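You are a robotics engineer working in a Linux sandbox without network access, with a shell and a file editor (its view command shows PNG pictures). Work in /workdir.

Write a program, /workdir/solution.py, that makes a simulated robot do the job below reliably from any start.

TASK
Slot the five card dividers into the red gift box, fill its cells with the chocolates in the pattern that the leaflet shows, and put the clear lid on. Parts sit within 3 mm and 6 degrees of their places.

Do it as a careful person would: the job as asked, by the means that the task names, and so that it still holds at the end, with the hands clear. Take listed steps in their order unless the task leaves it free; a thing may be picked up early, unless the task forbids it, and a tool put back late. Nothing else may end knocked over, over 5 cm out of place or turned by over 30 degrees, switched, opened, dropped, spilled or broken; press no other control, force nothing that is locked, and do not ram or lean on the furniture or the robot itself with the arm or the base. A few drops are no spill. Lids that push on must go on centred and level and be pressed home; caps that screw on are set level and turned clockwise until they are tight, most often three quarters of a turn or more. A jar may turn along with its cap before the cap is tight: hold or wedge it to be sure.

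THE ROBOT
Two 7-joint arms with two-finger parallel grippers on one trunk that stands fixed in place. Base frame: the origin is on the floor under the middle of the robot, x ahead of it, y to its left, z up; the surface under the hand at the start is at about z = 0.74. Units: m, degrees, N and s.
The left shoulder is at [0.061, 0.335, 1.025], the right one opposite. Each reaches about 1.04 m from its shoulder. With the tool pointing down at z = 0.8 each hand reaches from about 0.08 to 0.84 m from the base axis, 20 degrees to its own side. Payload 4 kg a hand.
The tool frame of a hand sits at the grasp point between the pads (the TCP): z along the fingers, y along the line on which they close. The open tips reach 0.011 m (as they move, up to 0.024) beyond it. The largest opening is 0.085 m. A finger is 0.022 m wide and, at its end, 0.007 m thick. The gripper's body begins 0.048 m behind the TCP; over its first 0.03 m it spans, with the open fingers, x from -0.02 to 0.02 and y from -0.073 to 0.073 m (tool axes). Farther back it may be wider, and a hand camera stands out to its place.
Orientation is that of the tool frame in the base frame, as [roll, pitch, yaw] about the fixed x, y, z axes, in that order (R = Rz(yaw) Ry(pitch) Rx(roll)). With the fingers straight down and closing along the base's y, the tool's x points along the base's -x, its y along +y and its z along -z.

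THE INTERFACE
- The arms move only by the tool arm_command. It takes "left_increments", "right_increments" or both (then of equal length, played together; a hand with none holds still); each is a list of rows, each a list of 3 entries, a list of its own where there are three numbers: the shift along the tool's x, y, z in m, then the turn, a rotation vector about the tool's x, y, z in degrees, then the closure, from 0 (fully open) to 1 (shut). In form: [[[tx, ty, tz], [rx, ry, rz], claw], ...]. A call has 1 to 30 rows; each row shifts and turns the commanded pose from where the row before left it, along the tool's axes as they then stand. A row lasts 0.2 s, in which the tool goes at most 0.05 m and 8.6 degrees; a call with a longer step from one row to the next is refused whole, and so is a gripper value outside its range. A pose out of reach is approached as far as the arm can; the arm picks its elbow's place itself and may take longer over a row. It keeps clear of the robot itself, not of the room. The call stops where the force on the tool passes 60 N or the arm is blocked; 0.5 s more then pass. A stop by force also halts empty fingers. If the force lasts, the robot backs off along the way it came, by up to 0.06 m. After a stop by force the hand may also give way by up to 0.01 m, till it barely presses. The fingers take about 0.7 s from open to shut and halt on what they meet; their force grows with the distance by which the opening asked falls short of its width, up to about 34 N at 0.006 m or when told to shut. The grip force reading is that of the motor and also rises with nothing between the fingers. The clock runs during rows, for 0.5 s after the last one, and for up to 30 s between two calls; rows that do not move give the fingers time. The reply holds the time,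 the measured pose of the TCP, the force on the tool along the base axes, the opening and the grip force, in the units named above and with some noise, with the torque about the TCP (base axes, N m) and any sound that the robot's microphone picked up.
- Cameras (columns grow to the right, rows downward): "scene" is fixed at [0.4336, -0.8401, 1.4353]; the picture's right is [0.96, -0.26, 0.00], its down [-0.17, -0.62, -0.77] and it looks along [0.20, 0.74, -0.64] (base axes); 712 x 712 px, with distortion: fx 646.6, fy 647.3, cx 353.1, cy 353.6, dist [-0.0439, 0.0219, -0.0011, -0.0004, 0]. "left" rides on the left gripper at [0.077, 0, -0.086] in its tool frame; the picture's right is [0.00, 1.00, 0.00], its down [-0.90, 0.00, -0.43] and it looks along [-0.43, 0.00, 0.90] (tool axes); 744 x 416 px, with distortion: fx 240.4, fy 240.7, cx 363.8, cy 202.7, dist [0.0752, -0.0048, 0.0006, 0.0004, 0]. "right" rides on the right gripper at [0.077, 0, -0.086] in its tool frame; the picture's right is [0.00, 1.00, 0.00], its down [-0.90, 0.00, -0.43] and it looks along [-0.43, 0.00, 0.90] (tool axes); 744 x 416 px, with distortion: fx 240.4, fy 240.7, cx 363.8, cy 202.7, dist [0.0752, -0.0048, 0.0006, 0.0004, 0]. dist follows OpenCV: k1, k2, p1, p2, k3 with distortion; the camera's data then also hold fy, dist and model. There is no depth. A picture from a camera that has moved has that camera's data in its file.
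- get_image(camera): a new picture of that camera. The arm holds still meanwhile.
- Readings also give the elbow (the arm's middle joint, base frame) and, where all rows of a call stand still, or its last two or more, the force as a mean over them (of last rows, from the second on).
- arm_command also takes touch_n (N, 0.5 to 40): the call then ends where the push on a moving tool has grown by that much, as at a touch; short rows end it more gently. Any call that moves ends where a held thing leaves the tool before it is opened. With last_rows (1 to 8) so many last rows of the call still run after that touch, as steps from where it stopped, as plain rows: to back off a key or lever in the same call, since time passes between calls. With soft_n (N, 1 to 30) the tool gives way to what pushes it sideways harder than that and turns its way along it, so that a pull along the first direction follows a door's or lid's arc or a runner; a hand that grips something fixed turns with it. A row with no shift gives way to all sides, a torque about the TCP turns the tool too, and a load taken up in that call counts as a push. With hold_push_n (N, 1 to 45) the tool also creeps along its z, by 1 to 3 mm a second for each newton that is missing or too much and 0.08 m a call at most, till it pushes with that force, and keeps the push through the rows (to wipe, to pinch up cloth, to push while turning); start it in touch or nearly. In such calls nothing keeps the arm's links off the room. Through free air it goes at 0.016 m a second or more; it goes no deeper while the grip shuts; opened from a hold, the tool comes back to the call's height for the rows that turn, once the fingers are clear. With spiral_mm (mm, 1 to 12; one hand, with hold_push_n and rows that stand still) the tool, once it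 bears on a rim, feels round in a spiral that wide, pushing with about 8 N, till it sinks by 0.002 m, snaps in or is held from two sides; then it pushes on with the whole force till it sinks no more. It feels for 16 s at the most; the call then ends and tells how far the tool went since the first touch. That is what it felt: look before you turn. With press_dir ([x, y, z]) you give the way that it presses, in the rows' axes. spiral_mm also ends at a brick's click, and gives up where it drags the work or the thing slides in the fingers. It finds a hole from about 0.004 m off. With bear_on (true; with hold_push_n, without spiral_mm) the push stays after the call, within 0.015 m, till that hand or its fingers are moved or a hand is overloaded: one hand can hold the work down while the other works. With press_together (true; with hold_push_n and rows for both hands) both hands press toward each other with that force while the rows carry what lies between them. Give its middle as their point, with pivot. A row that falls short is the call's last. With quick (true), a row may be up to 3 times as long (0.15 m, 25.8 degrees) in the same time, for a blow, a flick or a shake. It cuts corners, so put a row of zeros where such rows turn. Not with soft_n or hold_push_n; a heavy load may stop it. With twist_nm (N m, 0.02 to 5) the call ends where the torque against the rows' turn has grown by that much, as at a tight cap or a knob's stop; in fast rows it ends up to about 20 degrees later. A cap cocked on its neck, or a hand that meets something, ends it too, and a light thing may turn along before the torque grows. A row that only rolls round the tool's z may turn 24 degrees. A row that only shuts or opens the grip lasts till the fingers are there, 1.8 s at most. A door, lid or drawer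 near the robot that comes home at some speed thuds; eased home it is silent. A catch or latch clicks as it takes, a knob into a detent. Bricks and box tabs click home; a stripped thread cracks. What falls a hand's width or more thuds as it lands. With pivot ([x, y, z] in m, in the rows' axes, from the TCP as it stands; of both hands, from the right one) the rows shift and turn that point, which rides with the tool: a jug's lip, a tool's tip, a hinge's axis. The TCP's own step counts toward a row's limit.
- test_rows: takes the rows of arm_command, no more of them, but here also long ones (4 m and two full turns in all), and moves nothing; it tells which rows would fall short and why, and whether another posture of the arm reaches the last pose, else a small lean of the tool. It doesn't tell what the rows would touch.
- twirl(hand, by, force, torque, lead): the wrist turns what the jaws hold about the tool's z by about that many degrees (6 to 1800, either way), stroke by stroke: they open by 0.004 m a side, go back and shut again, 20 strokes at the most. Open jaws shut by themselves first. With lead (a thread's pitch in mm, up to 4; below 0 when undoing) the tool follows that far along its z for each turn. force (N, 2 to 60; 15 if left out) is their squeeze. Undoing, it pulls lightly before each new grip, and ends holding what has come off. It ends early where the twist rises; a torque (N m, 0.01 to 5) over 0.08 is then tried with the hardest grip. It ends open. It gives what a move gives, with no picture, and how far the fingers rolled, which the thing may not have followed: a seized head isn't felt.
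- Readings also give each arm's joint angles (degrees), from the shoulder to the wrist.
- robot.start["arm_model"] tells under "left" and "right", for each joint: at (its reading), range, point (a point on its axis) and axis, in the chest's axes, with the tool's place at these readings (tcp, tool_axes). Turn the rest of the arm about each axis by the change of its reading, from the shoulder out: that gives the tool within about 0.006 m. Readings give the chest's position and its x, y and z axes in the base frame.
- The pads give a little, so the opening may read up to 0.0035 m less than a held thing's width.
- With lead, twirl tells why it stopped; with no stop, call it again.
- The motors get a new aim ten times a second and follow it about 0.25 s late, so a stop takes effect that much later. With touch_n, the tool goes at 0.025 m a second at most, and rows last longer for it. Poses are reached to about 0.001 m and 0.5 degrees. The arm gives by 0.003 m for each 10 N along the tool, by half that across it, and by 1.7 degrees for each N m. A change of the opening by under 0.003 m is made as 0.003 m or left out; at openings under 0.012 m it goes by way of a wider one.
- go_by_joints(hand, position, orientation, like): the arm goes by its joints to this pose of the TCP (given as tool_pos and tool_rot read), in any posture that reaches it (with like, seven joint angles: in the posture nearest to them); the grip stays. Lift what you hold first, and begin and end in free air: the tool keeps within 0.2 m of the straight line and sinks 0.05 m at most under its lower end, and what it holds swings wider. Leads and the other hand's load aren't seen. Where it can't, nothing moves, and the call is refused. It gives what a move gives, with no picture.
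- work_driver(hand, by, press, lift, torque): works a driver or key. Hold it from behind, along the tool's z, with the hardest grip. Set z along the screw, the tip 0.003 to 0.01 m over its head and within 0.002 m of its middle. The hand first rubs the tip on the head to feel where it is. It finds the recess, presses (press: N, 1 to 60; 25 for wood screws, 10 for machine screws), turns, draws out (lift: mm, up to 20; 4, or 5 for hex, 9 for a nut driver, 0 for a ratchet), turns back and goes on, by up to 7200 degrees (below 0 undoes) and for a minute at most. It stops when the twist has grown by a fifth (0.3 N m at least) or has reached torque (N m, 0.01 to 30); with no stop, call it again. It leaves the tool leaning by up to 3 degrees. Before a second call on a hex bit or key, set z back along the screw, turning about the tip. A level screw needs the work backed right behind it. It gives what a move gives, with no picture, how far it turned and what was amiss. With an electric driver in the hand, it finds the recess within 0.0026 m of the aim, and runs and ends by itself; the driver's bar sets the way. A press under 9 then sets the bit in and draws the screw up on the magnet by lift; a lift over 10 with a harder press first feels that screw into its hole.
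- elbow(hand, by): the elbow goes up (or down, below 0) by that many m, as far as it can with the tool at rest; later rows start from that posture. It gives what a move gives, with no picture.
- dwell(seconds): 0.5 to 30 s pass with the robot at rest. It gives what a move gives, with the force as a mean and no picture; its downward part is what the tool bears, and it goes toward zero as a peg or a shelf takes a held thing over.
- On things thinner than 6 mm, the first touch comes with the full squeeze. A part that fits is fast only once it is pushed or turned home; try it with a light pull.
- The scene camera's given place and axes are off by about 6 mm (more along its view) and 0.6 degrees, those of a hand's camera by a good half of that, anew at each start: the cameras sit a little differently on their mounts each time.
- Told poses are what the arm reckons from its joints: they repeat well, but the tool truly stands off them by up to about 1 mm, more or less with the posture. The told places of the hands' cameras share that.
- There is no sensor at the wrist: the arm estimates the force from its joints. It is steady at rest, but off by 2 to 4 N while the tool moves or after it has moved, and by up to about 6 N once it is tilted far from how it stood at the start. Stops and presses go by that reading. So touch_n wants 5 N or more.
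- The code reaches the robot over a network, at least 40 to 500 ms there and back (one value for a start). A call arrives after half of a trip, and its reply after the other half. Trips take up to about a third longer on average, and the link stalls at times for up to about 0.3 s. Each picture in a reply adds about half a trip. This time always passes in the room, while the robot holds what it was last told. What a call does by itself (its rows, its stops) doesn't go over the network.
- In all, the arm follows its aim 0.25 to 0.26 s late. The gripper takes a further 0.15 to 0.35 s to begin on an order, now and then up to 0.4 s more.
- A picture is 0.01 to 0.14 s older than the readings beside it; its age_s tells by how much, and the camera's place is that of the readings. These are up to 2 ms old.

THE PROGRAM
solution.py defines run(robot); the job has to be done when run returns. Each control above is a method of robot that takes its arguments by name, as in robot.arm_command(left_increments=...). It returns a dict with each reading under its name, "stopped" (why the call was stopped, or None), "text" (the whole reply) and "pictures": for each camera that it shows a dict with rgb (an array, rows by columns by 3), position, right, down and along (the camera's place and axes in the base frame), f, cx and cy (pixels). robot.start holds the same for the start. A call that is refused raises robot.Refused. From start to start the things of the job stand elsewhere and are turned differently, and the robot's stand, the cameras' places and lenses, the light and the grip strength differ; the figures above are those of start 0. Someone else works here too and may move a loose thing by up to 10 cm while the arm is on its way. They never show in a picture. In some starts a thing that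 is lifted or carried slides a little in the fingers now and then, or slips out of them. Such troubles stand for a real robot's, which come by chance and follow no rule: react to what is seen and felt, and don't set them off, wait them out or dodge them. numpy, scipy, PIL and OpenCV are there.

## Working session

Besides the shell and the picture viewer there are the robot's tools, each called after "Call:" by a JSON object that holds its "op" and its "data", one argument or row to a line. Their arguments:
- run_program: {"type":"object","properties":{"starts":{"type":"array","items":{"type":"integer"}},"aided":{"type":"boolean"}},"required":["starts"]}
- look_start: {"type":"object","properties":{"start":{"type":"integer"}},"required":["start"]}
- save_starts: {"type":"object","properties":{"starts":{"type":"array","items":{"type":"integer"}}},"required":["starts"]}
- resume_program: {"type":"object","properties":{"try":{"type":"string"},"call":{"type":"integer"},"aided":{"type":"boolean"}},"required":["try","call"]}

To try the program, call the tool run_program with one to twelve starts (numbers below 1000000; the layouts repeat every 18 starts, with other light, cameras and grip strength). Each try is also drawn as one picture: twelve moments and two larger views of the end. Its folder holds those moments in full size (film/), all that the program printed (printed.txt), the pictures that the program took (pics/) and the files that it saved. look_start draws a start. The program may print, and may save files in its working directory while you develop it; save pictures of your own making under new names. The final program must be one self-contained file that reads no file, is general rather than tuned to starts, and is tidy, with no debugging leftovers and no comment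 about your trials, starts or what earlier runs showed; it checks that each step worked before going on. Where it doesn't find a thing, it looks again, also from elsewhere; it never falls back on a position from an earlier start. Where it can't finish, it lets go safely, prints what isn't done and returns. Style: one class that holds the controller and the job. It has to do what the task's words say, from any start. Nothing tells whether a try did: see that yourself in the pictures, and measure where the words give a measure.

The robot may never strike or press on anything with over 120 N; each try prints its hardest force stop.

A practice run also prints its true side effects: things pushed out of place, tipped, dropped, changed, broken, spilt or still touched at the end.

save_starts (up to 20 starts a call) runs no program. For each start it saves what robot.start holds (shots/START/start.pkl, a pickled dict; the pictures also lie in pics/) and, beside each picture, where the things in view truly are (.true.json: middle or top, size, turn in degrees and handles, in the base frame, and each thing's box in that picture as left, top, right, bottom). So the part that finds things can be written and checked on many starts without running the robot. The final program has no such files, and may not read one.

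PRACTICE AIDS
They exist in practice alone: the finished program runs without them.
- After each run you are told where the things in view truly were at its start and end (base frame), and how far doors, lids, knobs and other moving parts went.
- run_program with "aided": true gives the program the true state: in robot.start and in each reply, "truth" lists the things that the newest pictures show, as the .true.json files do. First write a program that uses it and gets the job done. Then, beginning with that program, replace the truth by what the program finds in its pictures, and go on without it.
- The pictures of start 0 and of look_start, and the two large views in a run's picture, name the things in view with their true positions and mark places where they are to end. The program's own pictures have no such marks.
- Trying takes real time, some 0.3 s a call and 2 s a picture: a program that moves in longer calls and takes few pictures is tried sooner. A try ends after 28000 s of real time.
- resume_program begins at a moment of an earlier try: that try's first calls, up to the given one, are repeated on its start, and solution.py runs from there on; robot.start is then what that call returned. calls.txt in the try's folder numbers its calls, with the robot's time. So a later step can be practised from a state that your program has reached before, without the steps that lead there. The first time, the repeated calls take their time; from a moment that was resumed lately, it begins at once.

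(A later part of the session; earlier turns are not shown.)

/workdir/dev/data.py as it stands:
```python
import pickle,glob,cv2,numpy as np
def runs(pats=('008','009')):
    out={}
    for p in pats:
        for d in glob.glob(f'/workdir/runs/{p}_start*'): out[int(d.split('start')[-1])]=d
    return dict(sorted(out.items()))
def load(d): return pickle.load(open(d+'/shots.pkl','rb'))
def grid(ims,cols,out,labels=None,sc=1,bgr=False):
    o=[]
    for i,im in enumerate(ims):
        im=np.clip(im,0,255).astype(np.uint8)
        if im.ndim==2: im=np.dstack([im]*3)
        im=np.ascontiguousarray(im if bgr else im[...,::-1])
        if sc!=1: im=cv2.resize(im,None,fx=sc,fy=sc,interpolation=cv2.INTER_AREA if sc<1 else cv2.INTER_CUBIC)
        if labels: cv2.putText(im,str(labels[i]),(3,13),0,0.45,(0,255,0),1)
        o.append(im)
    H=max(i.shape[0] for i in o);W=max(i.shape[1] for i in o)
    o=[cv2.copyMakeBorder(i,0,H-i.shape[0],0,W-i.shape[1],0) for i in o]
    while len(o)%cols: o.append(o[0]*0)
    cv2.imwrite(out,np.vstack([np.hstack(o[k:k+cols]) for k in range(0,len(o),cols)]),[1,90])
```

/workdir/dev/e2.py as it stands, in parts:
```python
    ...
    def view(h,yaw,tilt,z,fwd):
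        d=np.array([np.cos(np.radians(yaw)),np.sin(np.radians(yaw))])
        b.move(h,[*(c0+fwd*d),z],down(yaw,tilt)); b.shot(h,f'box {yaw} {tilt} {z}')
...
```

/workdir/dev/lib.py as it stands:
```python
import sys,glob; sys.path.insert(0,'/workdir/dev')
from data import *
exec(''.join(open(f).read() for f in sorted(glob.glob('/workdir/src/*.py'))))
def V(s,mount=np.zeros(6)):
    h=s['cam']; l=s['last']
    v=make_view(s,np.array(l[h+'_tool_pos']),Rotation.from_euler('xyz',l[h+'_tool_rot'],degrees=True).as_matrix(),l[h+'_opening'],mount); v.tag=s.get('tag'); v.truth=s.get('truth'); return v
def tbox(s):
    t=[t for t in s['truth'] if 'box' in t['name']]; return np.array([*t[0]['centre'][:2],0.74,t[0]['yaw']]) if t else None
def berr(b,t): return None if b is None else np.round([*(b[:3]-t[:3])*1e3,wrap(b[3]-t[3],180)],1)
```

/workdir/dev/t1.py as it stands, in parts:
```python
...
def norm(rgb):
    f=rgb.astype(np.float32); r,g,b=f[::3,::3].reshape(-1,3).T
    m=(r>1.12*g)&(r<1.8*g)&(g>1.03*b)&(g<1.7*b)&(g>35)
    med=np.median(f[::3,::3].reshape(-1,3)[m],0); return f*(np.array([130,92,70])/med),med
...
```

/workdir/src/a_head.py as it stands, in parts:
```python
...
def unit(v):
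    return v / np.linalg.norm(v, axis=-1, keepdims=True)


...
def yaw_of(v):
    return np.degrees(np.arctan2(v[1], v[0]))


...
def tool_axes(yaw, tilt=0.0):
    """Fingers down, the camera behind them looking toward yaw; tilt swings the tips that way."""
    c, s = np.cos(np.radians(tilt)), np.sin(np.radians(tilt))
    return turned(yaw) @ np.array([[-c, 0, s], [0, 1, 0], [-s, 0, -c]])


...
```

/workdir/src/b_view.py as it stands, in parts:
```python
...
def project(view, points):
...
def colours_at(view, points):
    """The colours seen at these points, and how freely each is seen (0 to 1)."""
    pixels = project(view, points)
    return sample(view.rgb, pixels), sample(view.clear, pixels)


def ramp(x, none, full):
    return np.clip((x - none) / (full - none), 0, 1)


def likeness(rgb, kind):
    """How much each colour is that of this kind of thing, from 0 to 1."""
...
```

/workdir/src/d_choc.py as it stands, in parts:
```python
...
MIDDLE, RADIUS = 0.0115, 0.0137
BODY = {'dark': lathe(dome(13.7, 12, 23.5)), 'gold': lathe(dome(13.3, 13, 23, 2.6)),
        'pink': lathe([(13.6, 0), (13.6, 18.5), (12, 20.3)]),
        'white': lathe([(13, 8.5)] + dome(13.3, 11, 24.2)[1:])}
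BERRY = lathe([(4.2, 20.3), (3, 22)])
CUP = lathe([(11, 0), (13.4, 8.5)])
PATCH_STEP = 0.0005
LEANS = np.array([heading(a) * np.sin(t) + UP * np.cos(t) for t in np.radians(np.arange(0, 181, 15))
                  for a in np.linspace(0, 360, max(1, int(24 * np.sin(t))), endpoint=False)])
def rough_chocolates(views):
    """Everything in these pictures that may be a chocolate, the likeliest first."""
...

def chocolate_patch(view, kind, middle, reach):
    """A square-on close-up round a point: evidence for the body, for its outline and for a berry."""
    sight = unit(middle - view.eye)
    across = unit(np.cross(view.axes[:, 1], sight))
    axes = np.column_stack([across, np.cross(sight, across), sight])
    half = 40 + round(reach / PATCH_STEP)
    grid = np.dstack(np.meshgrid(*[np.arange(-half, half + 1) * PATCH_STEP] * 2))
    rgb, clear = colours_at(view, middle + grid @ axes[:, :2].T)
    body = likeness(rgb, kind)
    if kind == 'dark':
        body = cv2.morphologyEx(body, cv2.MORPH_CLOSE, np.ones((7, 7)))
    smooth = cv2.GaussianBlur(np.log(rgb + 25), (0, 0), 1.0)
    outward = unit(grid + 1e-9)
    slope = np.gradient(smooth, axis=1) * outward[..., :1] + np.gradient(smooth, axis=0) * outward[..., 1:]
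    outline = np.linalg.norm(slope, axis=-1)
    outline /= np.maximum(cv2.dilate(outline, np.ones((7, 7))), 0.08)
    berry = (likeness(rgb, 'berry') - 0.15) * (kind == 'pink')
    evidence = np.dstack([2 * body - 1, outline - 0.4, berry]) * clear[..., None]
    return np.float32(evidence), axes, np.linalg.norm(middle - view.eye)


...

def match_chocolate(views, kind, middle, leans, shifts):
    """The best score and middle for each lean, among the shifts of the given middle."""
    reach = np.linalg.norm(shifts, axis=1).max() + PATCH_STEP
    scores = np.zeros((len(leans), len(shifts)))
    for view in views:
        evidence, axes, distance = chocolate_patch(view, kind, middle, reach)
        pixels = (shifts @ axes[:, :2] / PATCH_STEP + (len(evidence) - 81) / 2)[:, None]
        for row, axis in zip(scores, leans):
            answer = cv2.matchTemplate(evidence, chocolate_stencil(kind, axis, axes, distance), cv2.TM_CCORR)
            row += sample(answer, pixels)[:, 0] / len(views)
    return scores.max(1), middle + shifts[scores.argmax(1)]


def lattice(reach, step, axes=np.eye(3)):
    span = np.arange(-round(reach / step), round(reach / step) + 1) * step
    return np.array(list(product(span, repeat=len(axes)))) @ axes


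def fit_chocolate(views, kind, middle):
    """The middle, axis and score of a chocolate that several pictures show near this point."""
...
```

View /workdir/start0/pics/000_scene.png

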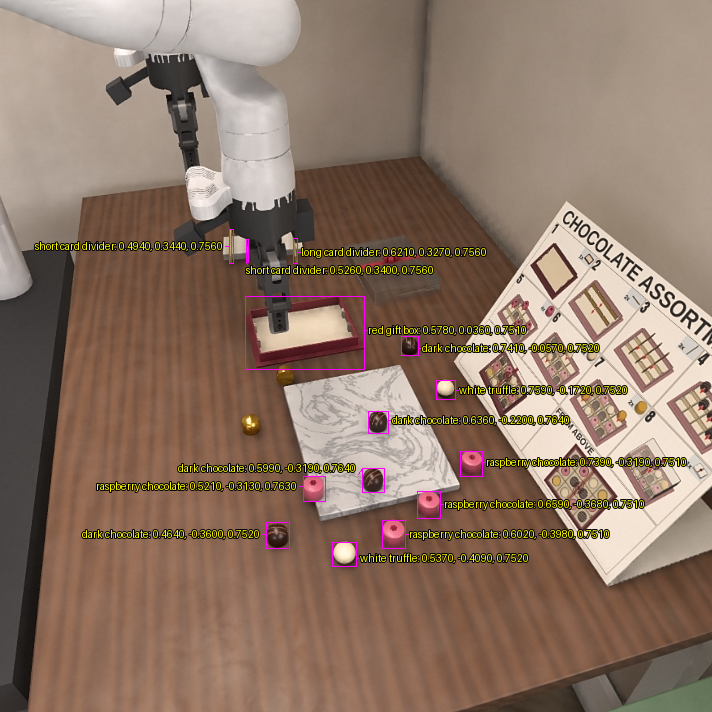

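View /workdir/v/a.jpg

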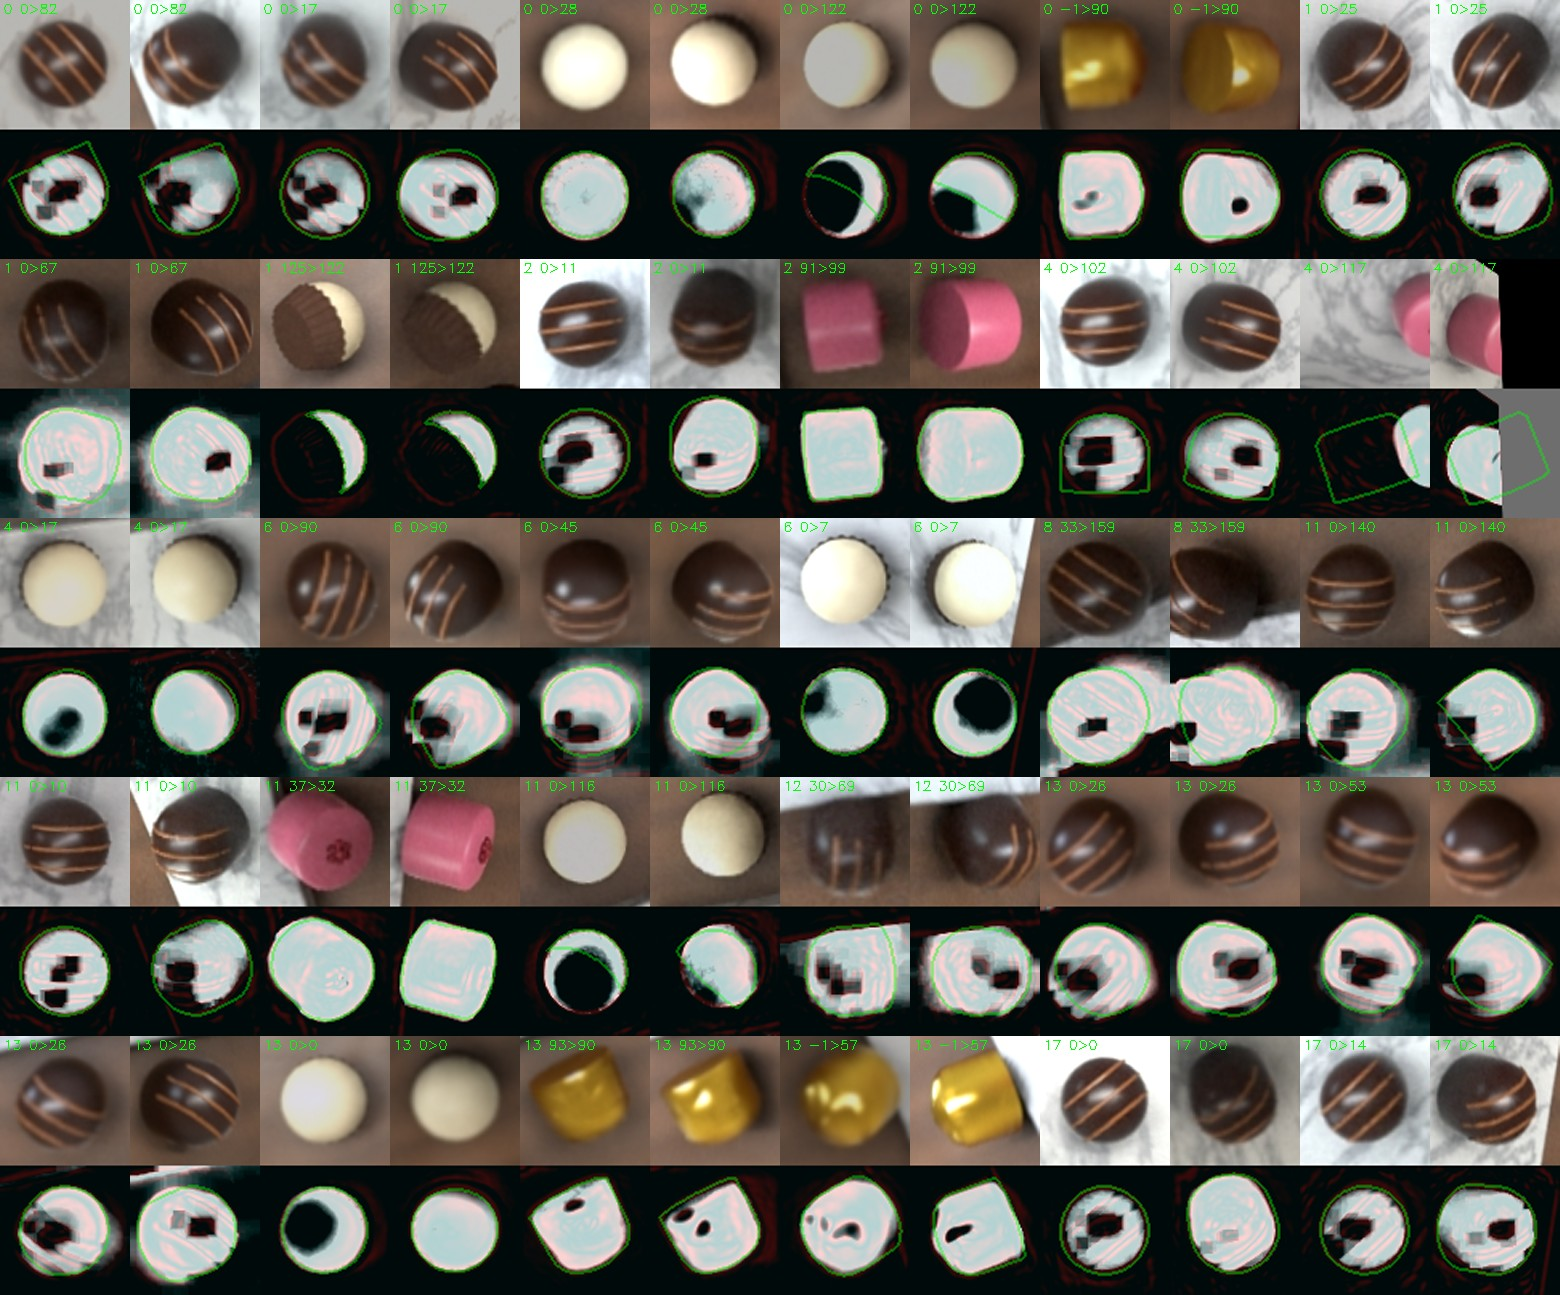

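```bash
cd /workdir && cat > dev/mk_cset.py <<'EOF'
# cache of small crops round every chocolate for fast offline tests
from lib import *
M=pickle.load(open('/workdir/v/mounts.pkl','rb'))
KN={'dark':'dark','raspberry':'pink','white':'white','gold':'gold'}
def crop(v,c,half=75):
    u=np.int32(project(v,c)); x0,y0=max(u[0]-half,0),max(u[1]-half,0)
    w=SimpleNamespace(**vars(v)); w.rgb=v.rgb[y0:u[1]+half,x0:u[0]+half].copy(); w.clear=v.clear[y0:u[1]+half,x0:u[0]+half].copy(); w.centre=v.centre-[x0,y0]; w.truth=None; return w
out=[]
for k,d in runs().items():
    S=load(d); W=[V(s,M[k,'right']) for s in S[12:21]]; T={}
    for s in S[12:21]:
        for t in s['truth']:
            if t['name'].split()[0] in KN: T[(t['name'],tuple(np.round(t['centre'],2)))]=t
    T=list(T.values())
    for c in rough_chocolates([V(s,M[k,'right']) for s in S[9:11]]):
        if c.kind=='gold' and c.score>0.55 and all(np.linalg.norm(c.middle-t['centre'])>0.02 for t in T): T.append(dict(name='gold',centre=c.middle,tilt=-1))
    for t in T:
        c=np.array(t['centre']); kind=KN[t['name'].split()[0]]
        ok=[v for v in W if colours_at(v,(c+lattice(0.016,0.016))[:,None])[1].min()>0.9 and np.linalg.norm(v.eye-c)<0.27]
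        ok.sort(key=lambda v:np.linalg.norm(v.eye-c)); ok=ok[:2]
        if len(ok)==2 and not(k==4 and kind=='pink'): out.append(dict(k=k,kind=kind,c=c,tilt=t['tilt'],views=[crop(v,c) for v in ok]))
pickle.dump(out,open('/workdir/v/cset.pkl','wb')); print(len(out))
EOF
cd dev && python mk_cset.py && cat > t8.py <<'EOF'
from lib import *
C=pickle.load(open('/workdir/v/cset.pkl','rb'))
g=np.dstack(np.meshgrid(*[np.arange(-44,45)*PATCH_STEP]*2))
disk=lambda n:cv2.getStructuringElement(cv2.MORPH_ELLIPSE,(n,n))
ims=[]
for e in [e for e in C if e['kind']=='dark'][1::2][:16]:
    v=e['views'][0]; _,axes,_=chocolate_patch(v,'dark',e['c'],0); rgb=colours_at(v,e['c']+g@axes[:,:2].T)[0]
    op=cv2.morphologyEx(rgb,cv2.MORPH_OPEN,disk(11)); th=cv2.morphologyEx(rgb,cv2.MORPH_TOPHAT,disk(7))
    L=np.log(op+3); blue=L[...,2]-L[...,1]; pur=L[...,0]-L[...,1]+1.26*blue
    ims.append(np.vstack([rgb*1.5,op*2,np.dstack([op[...,0]*2]*3),np.dstack([pur*400+100]*3),np.dstack([(th[...,0]-th[...,2])*6]*3)]))
grid(ims,16,'/workdir/v/a.jpg',None,1.1)
EOF
python t8.py
```

```text
99
```

View /workdir/v/a.jpg

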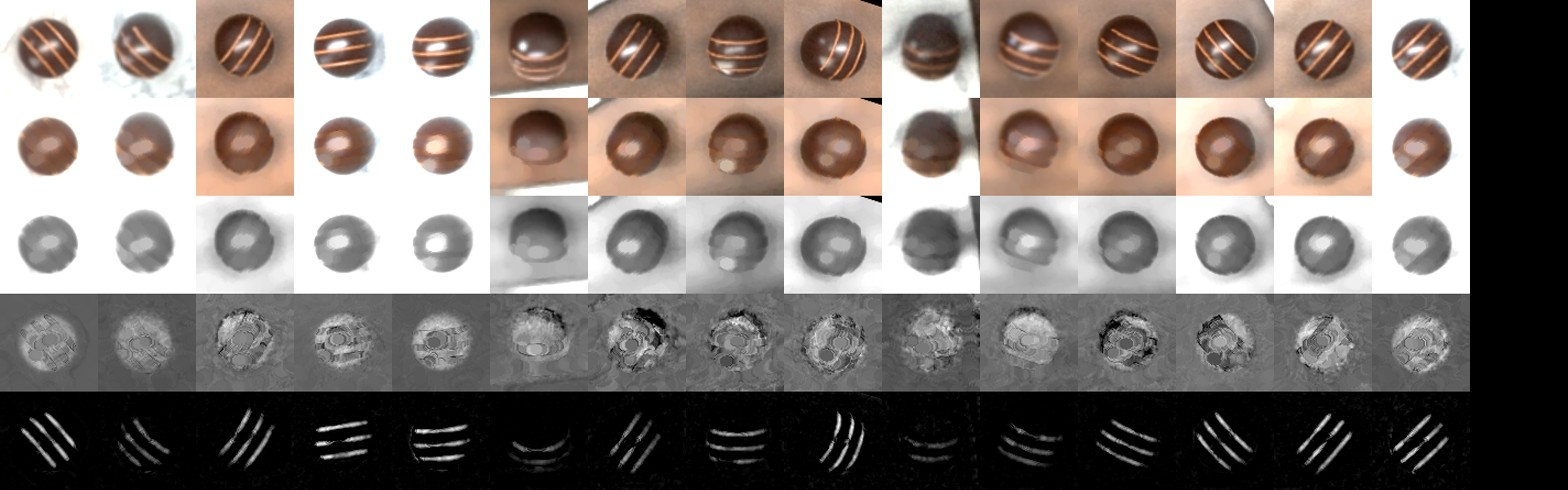

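```bash
cd /workdir && python - <<'EOF'
s=open('src/d_choc.py').read()
a=s.index('def chocolate_patch'); b=s.index('def match_chocolate')
new='''def disc(size):
    return cv2.getStructuringElement(cv2.MORPH_ELLIPSE, (size, size))


def filled(mask):
    """The convex hull of the mask's biggest piece."""
    pieces = cv2.findContours(np.uint8(mask), cv2.RETR_EXTERNAL, cv2.CHAIN_APPROX_SIMPLE)[0]
    hull = np.zeros(mask.shape, np.float32)
    return cv2.fillConvexPoly(hull, cv2.convexHull(max(pieces, key=cv2.contourArea)), 1) if pieces else hull


def chocolate_patch(view, kind, middle, reach):
    """A square-on close-up round a point: evidence for a chocolate's body, outline and topping."""
    sight = unit(middle - view.eye)
    across = unit(np.cross(view.axes[:, 1], sight))
    axes = np.column_stack([across, np.cross(sight, across), sight])
    half = 40 + round(reach / PATCH_STEP)
    grid = np.dstack(np.meshgrid(*[np.arange(-half, half + 1) * PATCH_STEP] * 2))
    rgb, clear = colours_at(view, middle + grid @ axes[:, :2].T)
    topping = (likeness(rgb, 'berry') - 0.15) * (kind == 'pink')
    if kind == 'dark':
        lines = cv2.morphologyEx(rgb, cv2.MORPH_TOPHAT, disc(7)) @ [1, 0, -1]
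        topping = ramp(lines, 6, max(16, 0.6 * lines.max()))
        rgb = cv2.morphologyEx(rgb, cv2.MORPH_OPEN, disc(9))
    body = likeness(rgb, kind)
    if kind == 'white':
        body = np.maximum(body, filled(body > 0.5) * ramp(rgb[..., 1], 120, 140))
    else:
        body = np.maximum(body, cv2.erode(filled(body > 0.5), disc(7)) * (kind != 'pink'))

    smooth = cv2.GaussianBlur(np.log(rgb + 25), (0, 0), 1.0)
    outward = unit(grid + 1e-9)
    slope = np.gradient(smooth, axis=1) * outward[..., :1] + np.gradient(smooth, axis=0) * outward[..., 1:]
    outline = np.maximum(slope.sum(-1), 0) if kind == 'dark' else np.linalg.norm(slope, axis=-1)
    outline /= np.maximum(cv2.dilate(outline, np.ones((7, 7))), 0.08)
    evidence = np.dstack([2 * body - 1, outline - 0.4, topping]) * clear[..., None] * TRUST[kind]
    return np.float32(evidence), axes, np.linalg.norm(middle - view.eye)


def chocolate_stencil(kind, axis, axes, distance):
    """What that evidence should be for a chocolate whose top points along axis."""
    side = unit(np.cross(axis, [1.0, 0.013, 0.007]))
    turn = np.column_stack([side, np.cross(axis, side), axis]).T @ axes
    facing = -turn[2, 2]

    def drawn(part):
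        q = part @ turn
        hull = cv2.convexHull(np.int32((q[:, :2] / (1 + q[:, 2:] / distance) / PATCH_STEP * 0.985 + 40) * 16))
        return cv2.fillConvexPoly(np.zeros((81, 81), np.float32), hull, 1, shift=4)

    body = drawn(BODY[kind])
    if kind == 'white' and facing < 0:
        body *= 1 - drawn(CUP)
    outline = np.hypot(*np.gradient(body))
    if kind == 'dark':
        x, y = np.meshgrid(*[np.arange(-40, 41) * PATCH_STEP / RADIUS] * 2)
        normal = np.dstack([x, y, -np.sqrt(np.maximum(1 - x * x - y * y, 0))])
        topping = body * (normal @ turn[2] - 0.6)
    else:
        topping = drawn(BERRY) * (facing > 0.05)
    return np.float32(np.dstack([body, outline, topping]) / (np.pi * (RADIUS / PATCH_STEP) ** 2))


'''
s=s[:a]+new+s[b:]
s=s.replace("PATCH_STEP = 0.0005\n","TRUST = {'dark': (0.4, 8, 4), 'pink': (1, 4, 3), 'white': (1, 4, 0), 'gold': (1, 4, 0)}\nPATCH_STEP = 0.0005\n")
open('src/d_choc.py','w').write(s)
EOF
cat > dev/t7.py <<'EOF'
from lib import *
import time
from multiprocessing import Pool
cv2.setNumThreads(1)
C=pickle.load(open('/workdir/v/cset.pkl','rb'))
if len(sys.argv)>1: C=[e for e in C if e['kind'] in sys.argv[1:]]
def one(e):
    c=e['c']; t0=time.time(); f=fit_chocolate(e['views'],e['kind'],c+[0.005,-0.004,0.004])
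    return (e['kind'],e['k'],e['tilt'],np.degrees(np.arccos(f.axis[2])),f.score,f.up,(f.middle-c)*1e3,(f.upm-c)*1e3,time.time()-t0,f,e['views'])
R=Pool(2).map(one,C)
for kind in BODY:
    U=[r for r in R if r[0]==kind and r[2]==0]
    if U: print(kind,len(U),'tilt',np.percentile([r[3] for r in U],[50,90,100]).round(),'score',np.percentile([r[4] for r in U],[0,10,50]).round(2),'gain',np.percentile([r[4]-r[5] for r in U],[50,90,100]).round(3),'err',np.mean([r[7] for r in U],0).round(1),np.std([r[7] for r in U],0).round(1),np.abs([r[7] for r in U]).max(0).round(1),'t %.1f'%U[0][8])
ims=[];lab=[]
for r in R:
    if r[2]>0 or r[3]>22 or r[4]<0.6:
        print(r[0],r[1],r[2],'->%.0f %.2f gain %.3f'%(r[3],r[4],r[4]-r[5]),r[6].round(1))
        for v in r[10]:
            f=r[9]; e,axes,dist=chocolate_patch(v,r[0],f.middle,0.0); st=chocolate_stencil(r[0],f.axis,axes,dist); e=e/np.maximum(TRUST[r[0]],.1)
            g=np.dstack(np.meshgrid(*[np.arange(-40,41)*PATCH_STEP]*2)); rgb=colours_at(v,f.middle+g@axes[:,:2].T)[0]
            o=(e[...,:1]*50+80)*np.ones(3); o[...,0]+=e[...,1]*160; o[st[...,1]>0]=o[st[...,1]>0]*0.6+[0,100,0]
            ims.append(np.vstack([rgb,o])); lab.append('%d %d>%d'%(r[1],r[2],r[3]))
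grid(ims[:48],12,'/workdir/v/a.jpg',lab,1.4)
EOF
cd dev && python t7.py
```

```text
dark 28 tilt [ 9. 14. 18.] score [0.43 0.52 0.64] gain [0.02  0.047 0.061] err [0.1 0.3 0.7] [0.9 0.5 1. ] [2.  1.5 4. ] t 1.3
gold 3 tilt [ 0.  8. 10.] score [0.96 0.98 1.06] gain [0.    0.004 0.005] err [0.5 0.3 0.9] [0.  0.4 0.8] [0.5 0.8 2. ] t 1.2
pink 28 tilt [0. 0. 9.] score [0.99 1.15 1.32] gain [0.    0.    0.002] err [-0.1  0.4  3.4] [0.9 0.6 0.5] [2.  1.5 4. ] t 1.1
white 17 tilt [10. 21. 31.] score [0.66 0.85 0.91] gain [0.004 0.023 0.047] err [0.2 0.3 2. ] [0.8 0.5 0.5] [1.  1.5 3. ] t 1.2
dark 0 0 ->9 0.44 gain 0.038 [-1.  -0.5  2. ]
dark 0 0 ->10 0.54 gain 0.024 [-0.5 -1.   1. ]
gold 0 -1 ->90 1.07 gain 0.103 [ 1.   2.5 -4.5]
dark 1 0 ->12 0.58 gain 0.001 [-1.2 -0.3  0.2]
white 1 125 ->123 0.32 gain 0.675 [-1.5  0.   1.5]
dark 2 0 ->11 0.55 gain 0.054 [-0.5  1.2  1.3]
pink 2 91 ->100 1.26 gain 0.225 [-0.8  0.5  3.8]
dark 4 0 ->10 0.43 gain 0.002 [0.5 1.  0.3]
dark 6 0 ->10 0.48 gain 0.001 [ 1.  -0.2 -0.3]
dark 8 33 ->20 0.63 gain 0.052 [ 2.2 -1.3 -5. ]
dark 11 0 ->13 0.55 gain 0.027 [-1.  2.  1.]
dark 11 0 ->10 0.54 gain 0.045 [0.5 1.  0.5]
pink 11 37 ->33 1.35 gain 0.308 [1.  1.5 3. ]
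white 11 0 ->31 0.81 gain 0.035 [0.8 1.3 1.5]
dark 12 30 ->24 0.63 gain 0.053 [-0.7 -0.3 -2. ]
dark 13 0 ->8 0.53 gain 0.027 [-1.2  0.3  0.2]
gold 13 93 ->90 0.96 gain 0.142 [-1.3 -0.5  1.2]
gold 13 -1 ->58 1.03 gain 0.106 [-0.5 -1.5  0. ]
dark 17 0 ->0 0.58 gain 0.000 [1. 0. 2.]
dark 17 0 ->9 0.57 gain 0.030 [1.  0.5 0.5]
pink 17 31 ->33 1.44 gain 0.284 [2.  0.  2.5]
white 17 0 ->26 0.87 gain 0.047 [0.5 0.  2.5]
```

```bash
cd /workdir/dev && cat > t9.py <<'EOF'
from lib import *
M=pickle.load(open('/workdir/v/mounts.pkl','rb'))
ims=[];lab=[]
R=runs()
for k in (1,8,13):
    S=load(R[k])
    for i in (1,8,6): ims.append(V(S[i],M[k,'left']).rgb); lab.append('%d %d'%(k,i))
grid(ims,3,'/workdir/v/a.jpg',lab,0.8)
EOF
python t9.py; python - <<'EOF'
import json,glob,numpy as np
for k in range(18):
    T={}
    for f in glob.glob(f'/workdir/shots/{k}/pics/*.true.json'):
        d=json.load(open(f)); d=d if isinstance(d,list) else d.get('things',d)
        for t in d:
            if not t['name'].split()[0] in('dark','raspberry','white','gold'): T[(t['name'],tuple(np.round(t.get('centre',t.get('top',[0,0]))[:2],2)))]=t
    o=[]
    for n in ('box','lid'):
        o+=['%s %.2f %.2f %4.0f'%(n,*t['centre'][:2],t['yaw']) for t in T.values() if n in t['name']]
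    D=[t for t in T.values() if 'divider' in t['name']]
    print(k,' | '.join(o),'| div',len(D),' '.join('%s(%.2f %.2f)'%(t['name'][0],*t['centre'][:2]) for t in D),D[0]['yaw'] if D else '')
EOF
```

```text
0 box 0.58 0.04  180 | div 5 l(0.62 0.33) l(0.56 0.34) s(0.49 0.34) s(0.53 0.34) s(0.59 0.33) -98.0
1 box 0.61 0.08   51 | div 5 l(0.80 0.34) l(0.74 0.36) s(0.68 0.38) s(0.71 0.37) s(0.77 0.35) -108.0
2 box 0.64 0.06    1 | div 5 l(0.68 0.29) l(0.62 0.27) s(0.56 0.25) s(0.59 0.26) s(0.65 0.28) -69.0
3 box 0.62 0.09  -91 | div 5 l(0.61 0.35) l(0.54 0.35) s(0.48 0.36) s(0.51 0.36) s(0.58 0.35) -93.0
4 box 0.58 0.14  -89 | div 5 l(0.66 0.36) l(0.59 0.34) s(0.53 0.32) s(0.56 0.33) s(0.62 0.35) -74.0
5 box 0.51 0.08  135 | div 5 l(0.79 0.30) l(0.73 0.26) s(0.68 0.23) s(0.70 0.25) s(0.76 0.28) -57.0
6 box 0.45 0.07 -178 | div 5 l(0.59 0.32) l(0.54 0.35) s(0.48 0.38) s(0.51 0.36) s(0.56 0.33) -120.0
7 box 0.59 0.02  169 | div 5 l(0.71 0.33) l(0.64 0.32) s(0.58 0.30) s(0.61 0.31) s(0.68 0.33) -77.0
8 box 0.60 -0.08  -86 | div 5 l(0.70 0.24) l(0.64 0.22) s(0.58 0.19) s(0.61 0.21) s(0.67 0.23) -66.0
9 box 0.58 0.04  -21 | div 5 l(0.71 0.27) l(0.65 0.24) s(0.59 0.21) s(0.62 0.23) s(0.68 0.25) -67.0
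10 box 0.61 0.14  113 | div 5 l(0.70 0.35) l(0.65 0.38) s(0.59 0.41) s(0.62 0.39) s(0.67 0.36) -116.0
11 box 0.59 0.06   21 | div 5 l(0.72 0.29) l(0.66 0.30) s(0.59 0.30) s(0.62 0.30) s(0.69 0.29) -95.0
12 box 0.65 0.08  -92 | div 5 l(0.64 0.28) l(0.58 0.28) s(0.52 0.28) s(0.55 0.28) s(0.61 0.28) -89.0
13 box 0.54 0.09 -109 | div 5 l(0.72 0.32) l(0.66 0.30) s(0.60 0.28) s(0.63 0.29) s(0.69 0.31) -72.0
14 box 0.43 0.19  109 | div 5 l(0.73 0.30) l(0.67 0.28) s(0.61 0.27) s(0.64 0.28) s(0.70 0.29) -74.0
15 box 0.48 0.17   -1 | div 5 l(0.63 0.41) l(0.58 0.38) s(0.52 0.35) s(0.55 0.36) s(0.61 0.40) -59.0
16 box 0.55 0.09 -177 | div 5 l(0.59 0.35) l(0.53 0.36) s(0.47 0.38) s(0.50 0.37) s(0.56 0.36) -106.0
17 box 0.54 0.11   91 | div 5 l(0.63 0.40) l(0.57 0.38) s(0.51 0.35) s(0.54 0.36) s(0.60 0.39) -70.0
```

View /workdir/v/a.jpg

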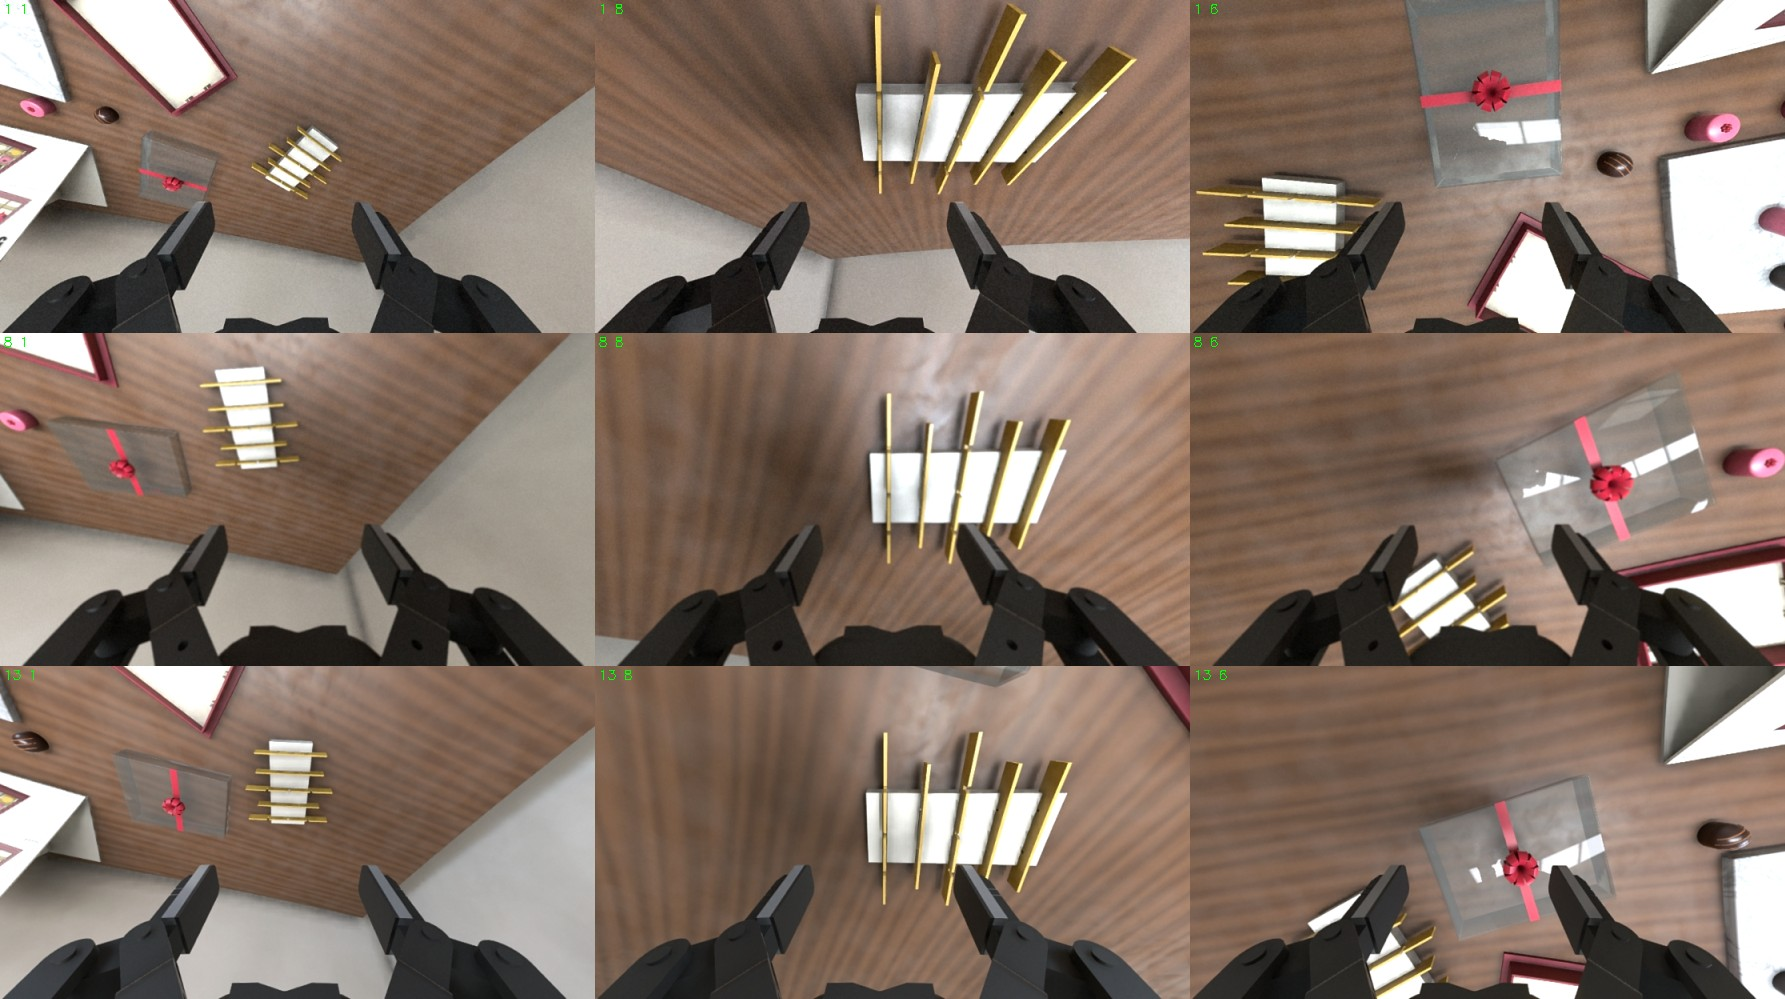

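```bash
cd /workdir/dev && cat > t9.py <<'EOF'
from lib import *
M=pickle.load(open('/workdir/v/mounts.pkl','rb'))
ims=[];lab=[]
R=runs()
for k in (0,1,4,8,13,17):
    S=load(R[k])
    for i in (10,11): ims.append(V(S[i],M[k,'right']).rgb); lab.append('%d %d'%(k,i))
grid(ims,3,'/workdir/v/a.jpg',lab,0.8)
EOF
python t9.py
```

```text
(no output)
```

View /workdir/v/a.jpg

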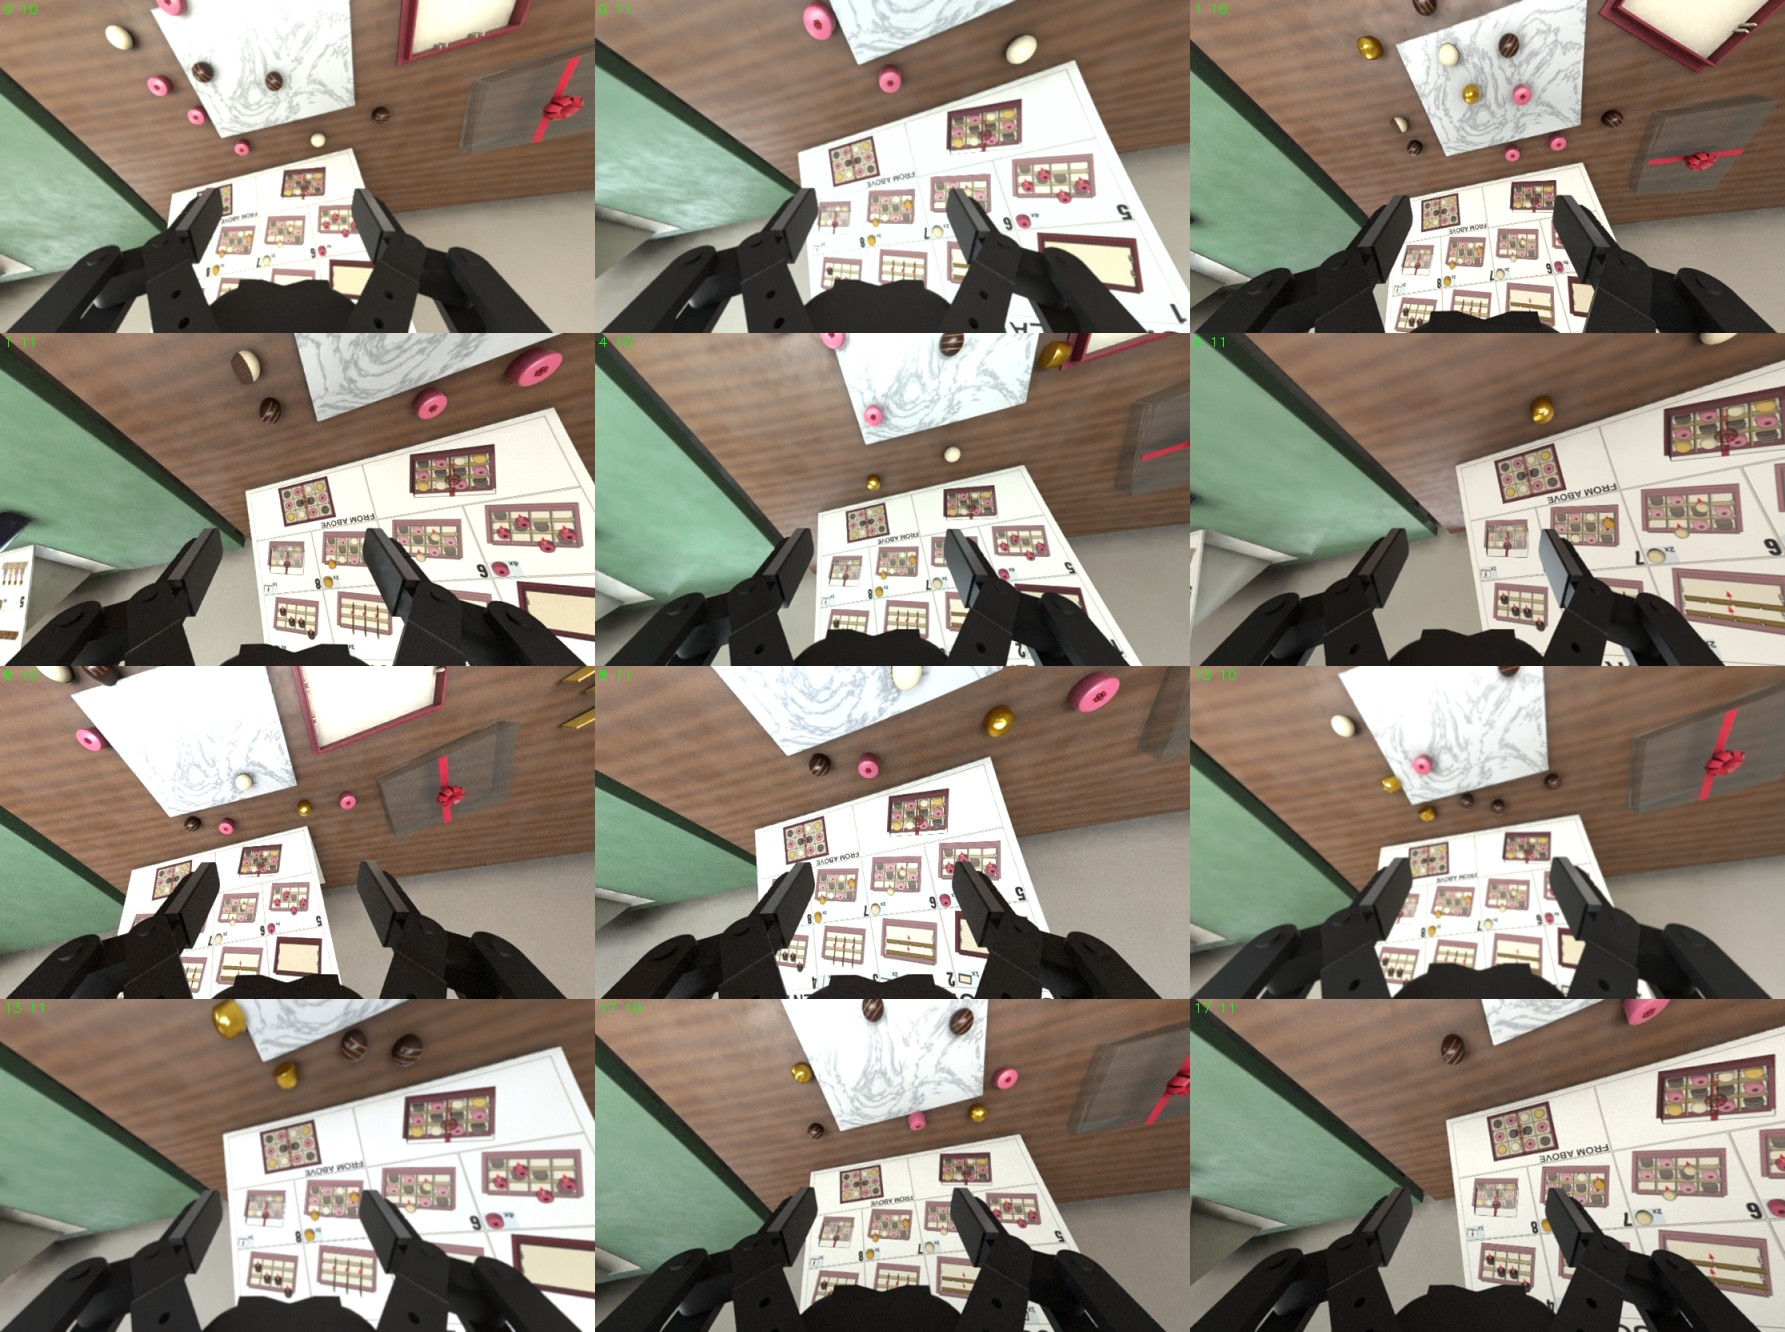

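```bash
cd /workdir/dev && cat > t10.py <<'EOF'
from lib import *
st=pickle.load(open('/workdir/shots/0/start.pkl','rb'))
for h in ('left','right'): print(h,[(j['range']) for j in st['arm_model'][h]['joints']] if 'joints' in st['arm_model'][h] else st['arm_model'][h].keys())
for k in range(18):
    st=pickle.load(open(f'/workdir/shots/{k}/start.pkl','rb'))
    print(k,[(round(-yaw_of(np.array(st[h+'_tool_pos'])-SHOULDER[h])),round(st[h+'_joint angles'][6])) for h in SHOULDER],np.round(st['chest position'],3),end=' ')
print()
rows=[]
for k,d in runs().items():
    for s in load(d):
        h=s['cam']; p,yaw,tilt=s['aim']; l=s['last']; A=tool_axes(yaw,tilt); arm=p-HAND*A[:,2]-SHOULDER[h]; span=np.linalg.norm(arm)
        al=(UPPER_ARM**2-FOREARM**2+span**2)/2/span; el=unit(arm)*al+unit(UP-unit(arm)*unit(arm)[2])*np.sqrt(UPPER_ARM**2-al**2)
        rows.append((h=='left',yaw-yaw_of(arm),tilt,span,l[h+'_joint angles'][6],l[h+'_joint angles'][5],np.degrees(np.arccos(unit(arm-el)@A[:,2])),np.linalg.norm(el+SHOULDER[h]-l[h+'_elbow']),l[h+'_joint angles'][3]))
R=np.array(rows); np.set_printoptions(suppress=True,linewidth=150)
for L in (1,0):
    Q=R[R[:,0]==L]; Q=Q[np.argsort(Q[:,1])]; print(Q[::len(Q)//9,1:].round(2))
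EOF
python t10.py
```

```text
left dict_keys(['at', 'range', 'point', 'axis', 'slides', 'tcp', 'tool_axes'])
right dict_keys(['at', 'range', 'point', 'axis', 'slides', 'tcp', 'tool_axes'])
0 [(29, 142), (-17, 141)] [0.    0.    1.025] 1 [(22, 140), (-10, 137)] [-0.    -0.     1.025] 2 [(30, 136), (-12, 136)] [ 0.    -0.     1.025] 3 [(21, 154), (-16, 139)] [0.    0.    1.024] 4 [(6, 140), (-25, 143)] [ 0.    -0.     1.025] 5 [(23, 151), (-15, 146)] [ 0.    -0.     1.025] 6 [(23, 142), (-4, 149)] [-0.     0.     1.025] 7 [(5, 151), (-15, 145)] [ 0.    -0.     1.025] 8 [(19, 133), (-11, 138)] [0.    0.    1.025] 9 [(21, 141), (0, 150)] [0.    0.    1.025] 10 [(5, 148), (-31, 139)] [-0.    -0.     1.025] 11 [(27, 143), (-6, 142)] [-0.    -0.     1.025] 12 [(25, 145), (-9, 134)] [0.    0.    1.025] 13 [(17, 141), (-16, 141)] [-0.    -0.     1.025] 14 [(15, 154), (-26, 142)] [0.    0.    1.025] 15 [(12, 162), (-9, 147)] [-0.     0.     1.025] 16 [(11, 149), (-16, 139)] [ 0.    -0.     1.025] 17 [(27, 147), (-14, 144)] [ 0.    -0.     1.025] 
[[ 28.16   0.     0.58 141.5   78.5   77.08   0.06  75.1 ]
 [ 28.6    0.     0.45 131.4   45.3   43.03   0.08 106.5 ]
 [ 29.14  12.     0.57 134.7   68.3   64.47   0.08  78.5 ]
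 [ 56.53   0.     0.51 113.2   53.4   52.03   0.05  92.8 ]
 [103.33   0.     0.55  53.2   62.6   56.81   0.12  83.1 ]
 [111.87   0.     0.61  59.8   63.8   62.87   0.05  68.1 ]
 [181.87 -15.     0.64  -0.2   56.6   56.66   0.    59.1 ]
 [182.72 -15.     0.68 -12.3   61.1   59.43   0.05  46.6 ]
 [190.83   0.     0.54 -25.    55.8   53.92   0.07  85.1 ]]
[[-195.45    0.      0.63  -15.2    65.7    66.43    0.01   62.9 ]
 [-103.03    0.      0.64   64.3    70.6    68.11    0.07   58.2 ]
 [ -40.93    0.      0.55  111.3    61.7    53.4     0.14   83.4 ]
 [ -34.     11.      0.71  136.3    76.3    73.67    0.05   29.8 ]
 [ -32.09    0.      0.55  119.4    82.8    74.1     0.16   82.4 ]
 [ -26.36   25.      0.57  125.2    51.5    42.45    0.1    77.  ]
 [ -24.07    0.      0.49  126.7    53.8    46.29    0.14   96.8 ]
 [ -21.23    0.      0.6   128.6    74.7    60.77    0.17   68.8 ]
 [ -19.49    1.      0.71  153.9    85.5    83.24    0.04   26.1 ]
 [ -19.4     0.      0.48  129.3    52.9    45.01    0.14   99.3 ]]
```

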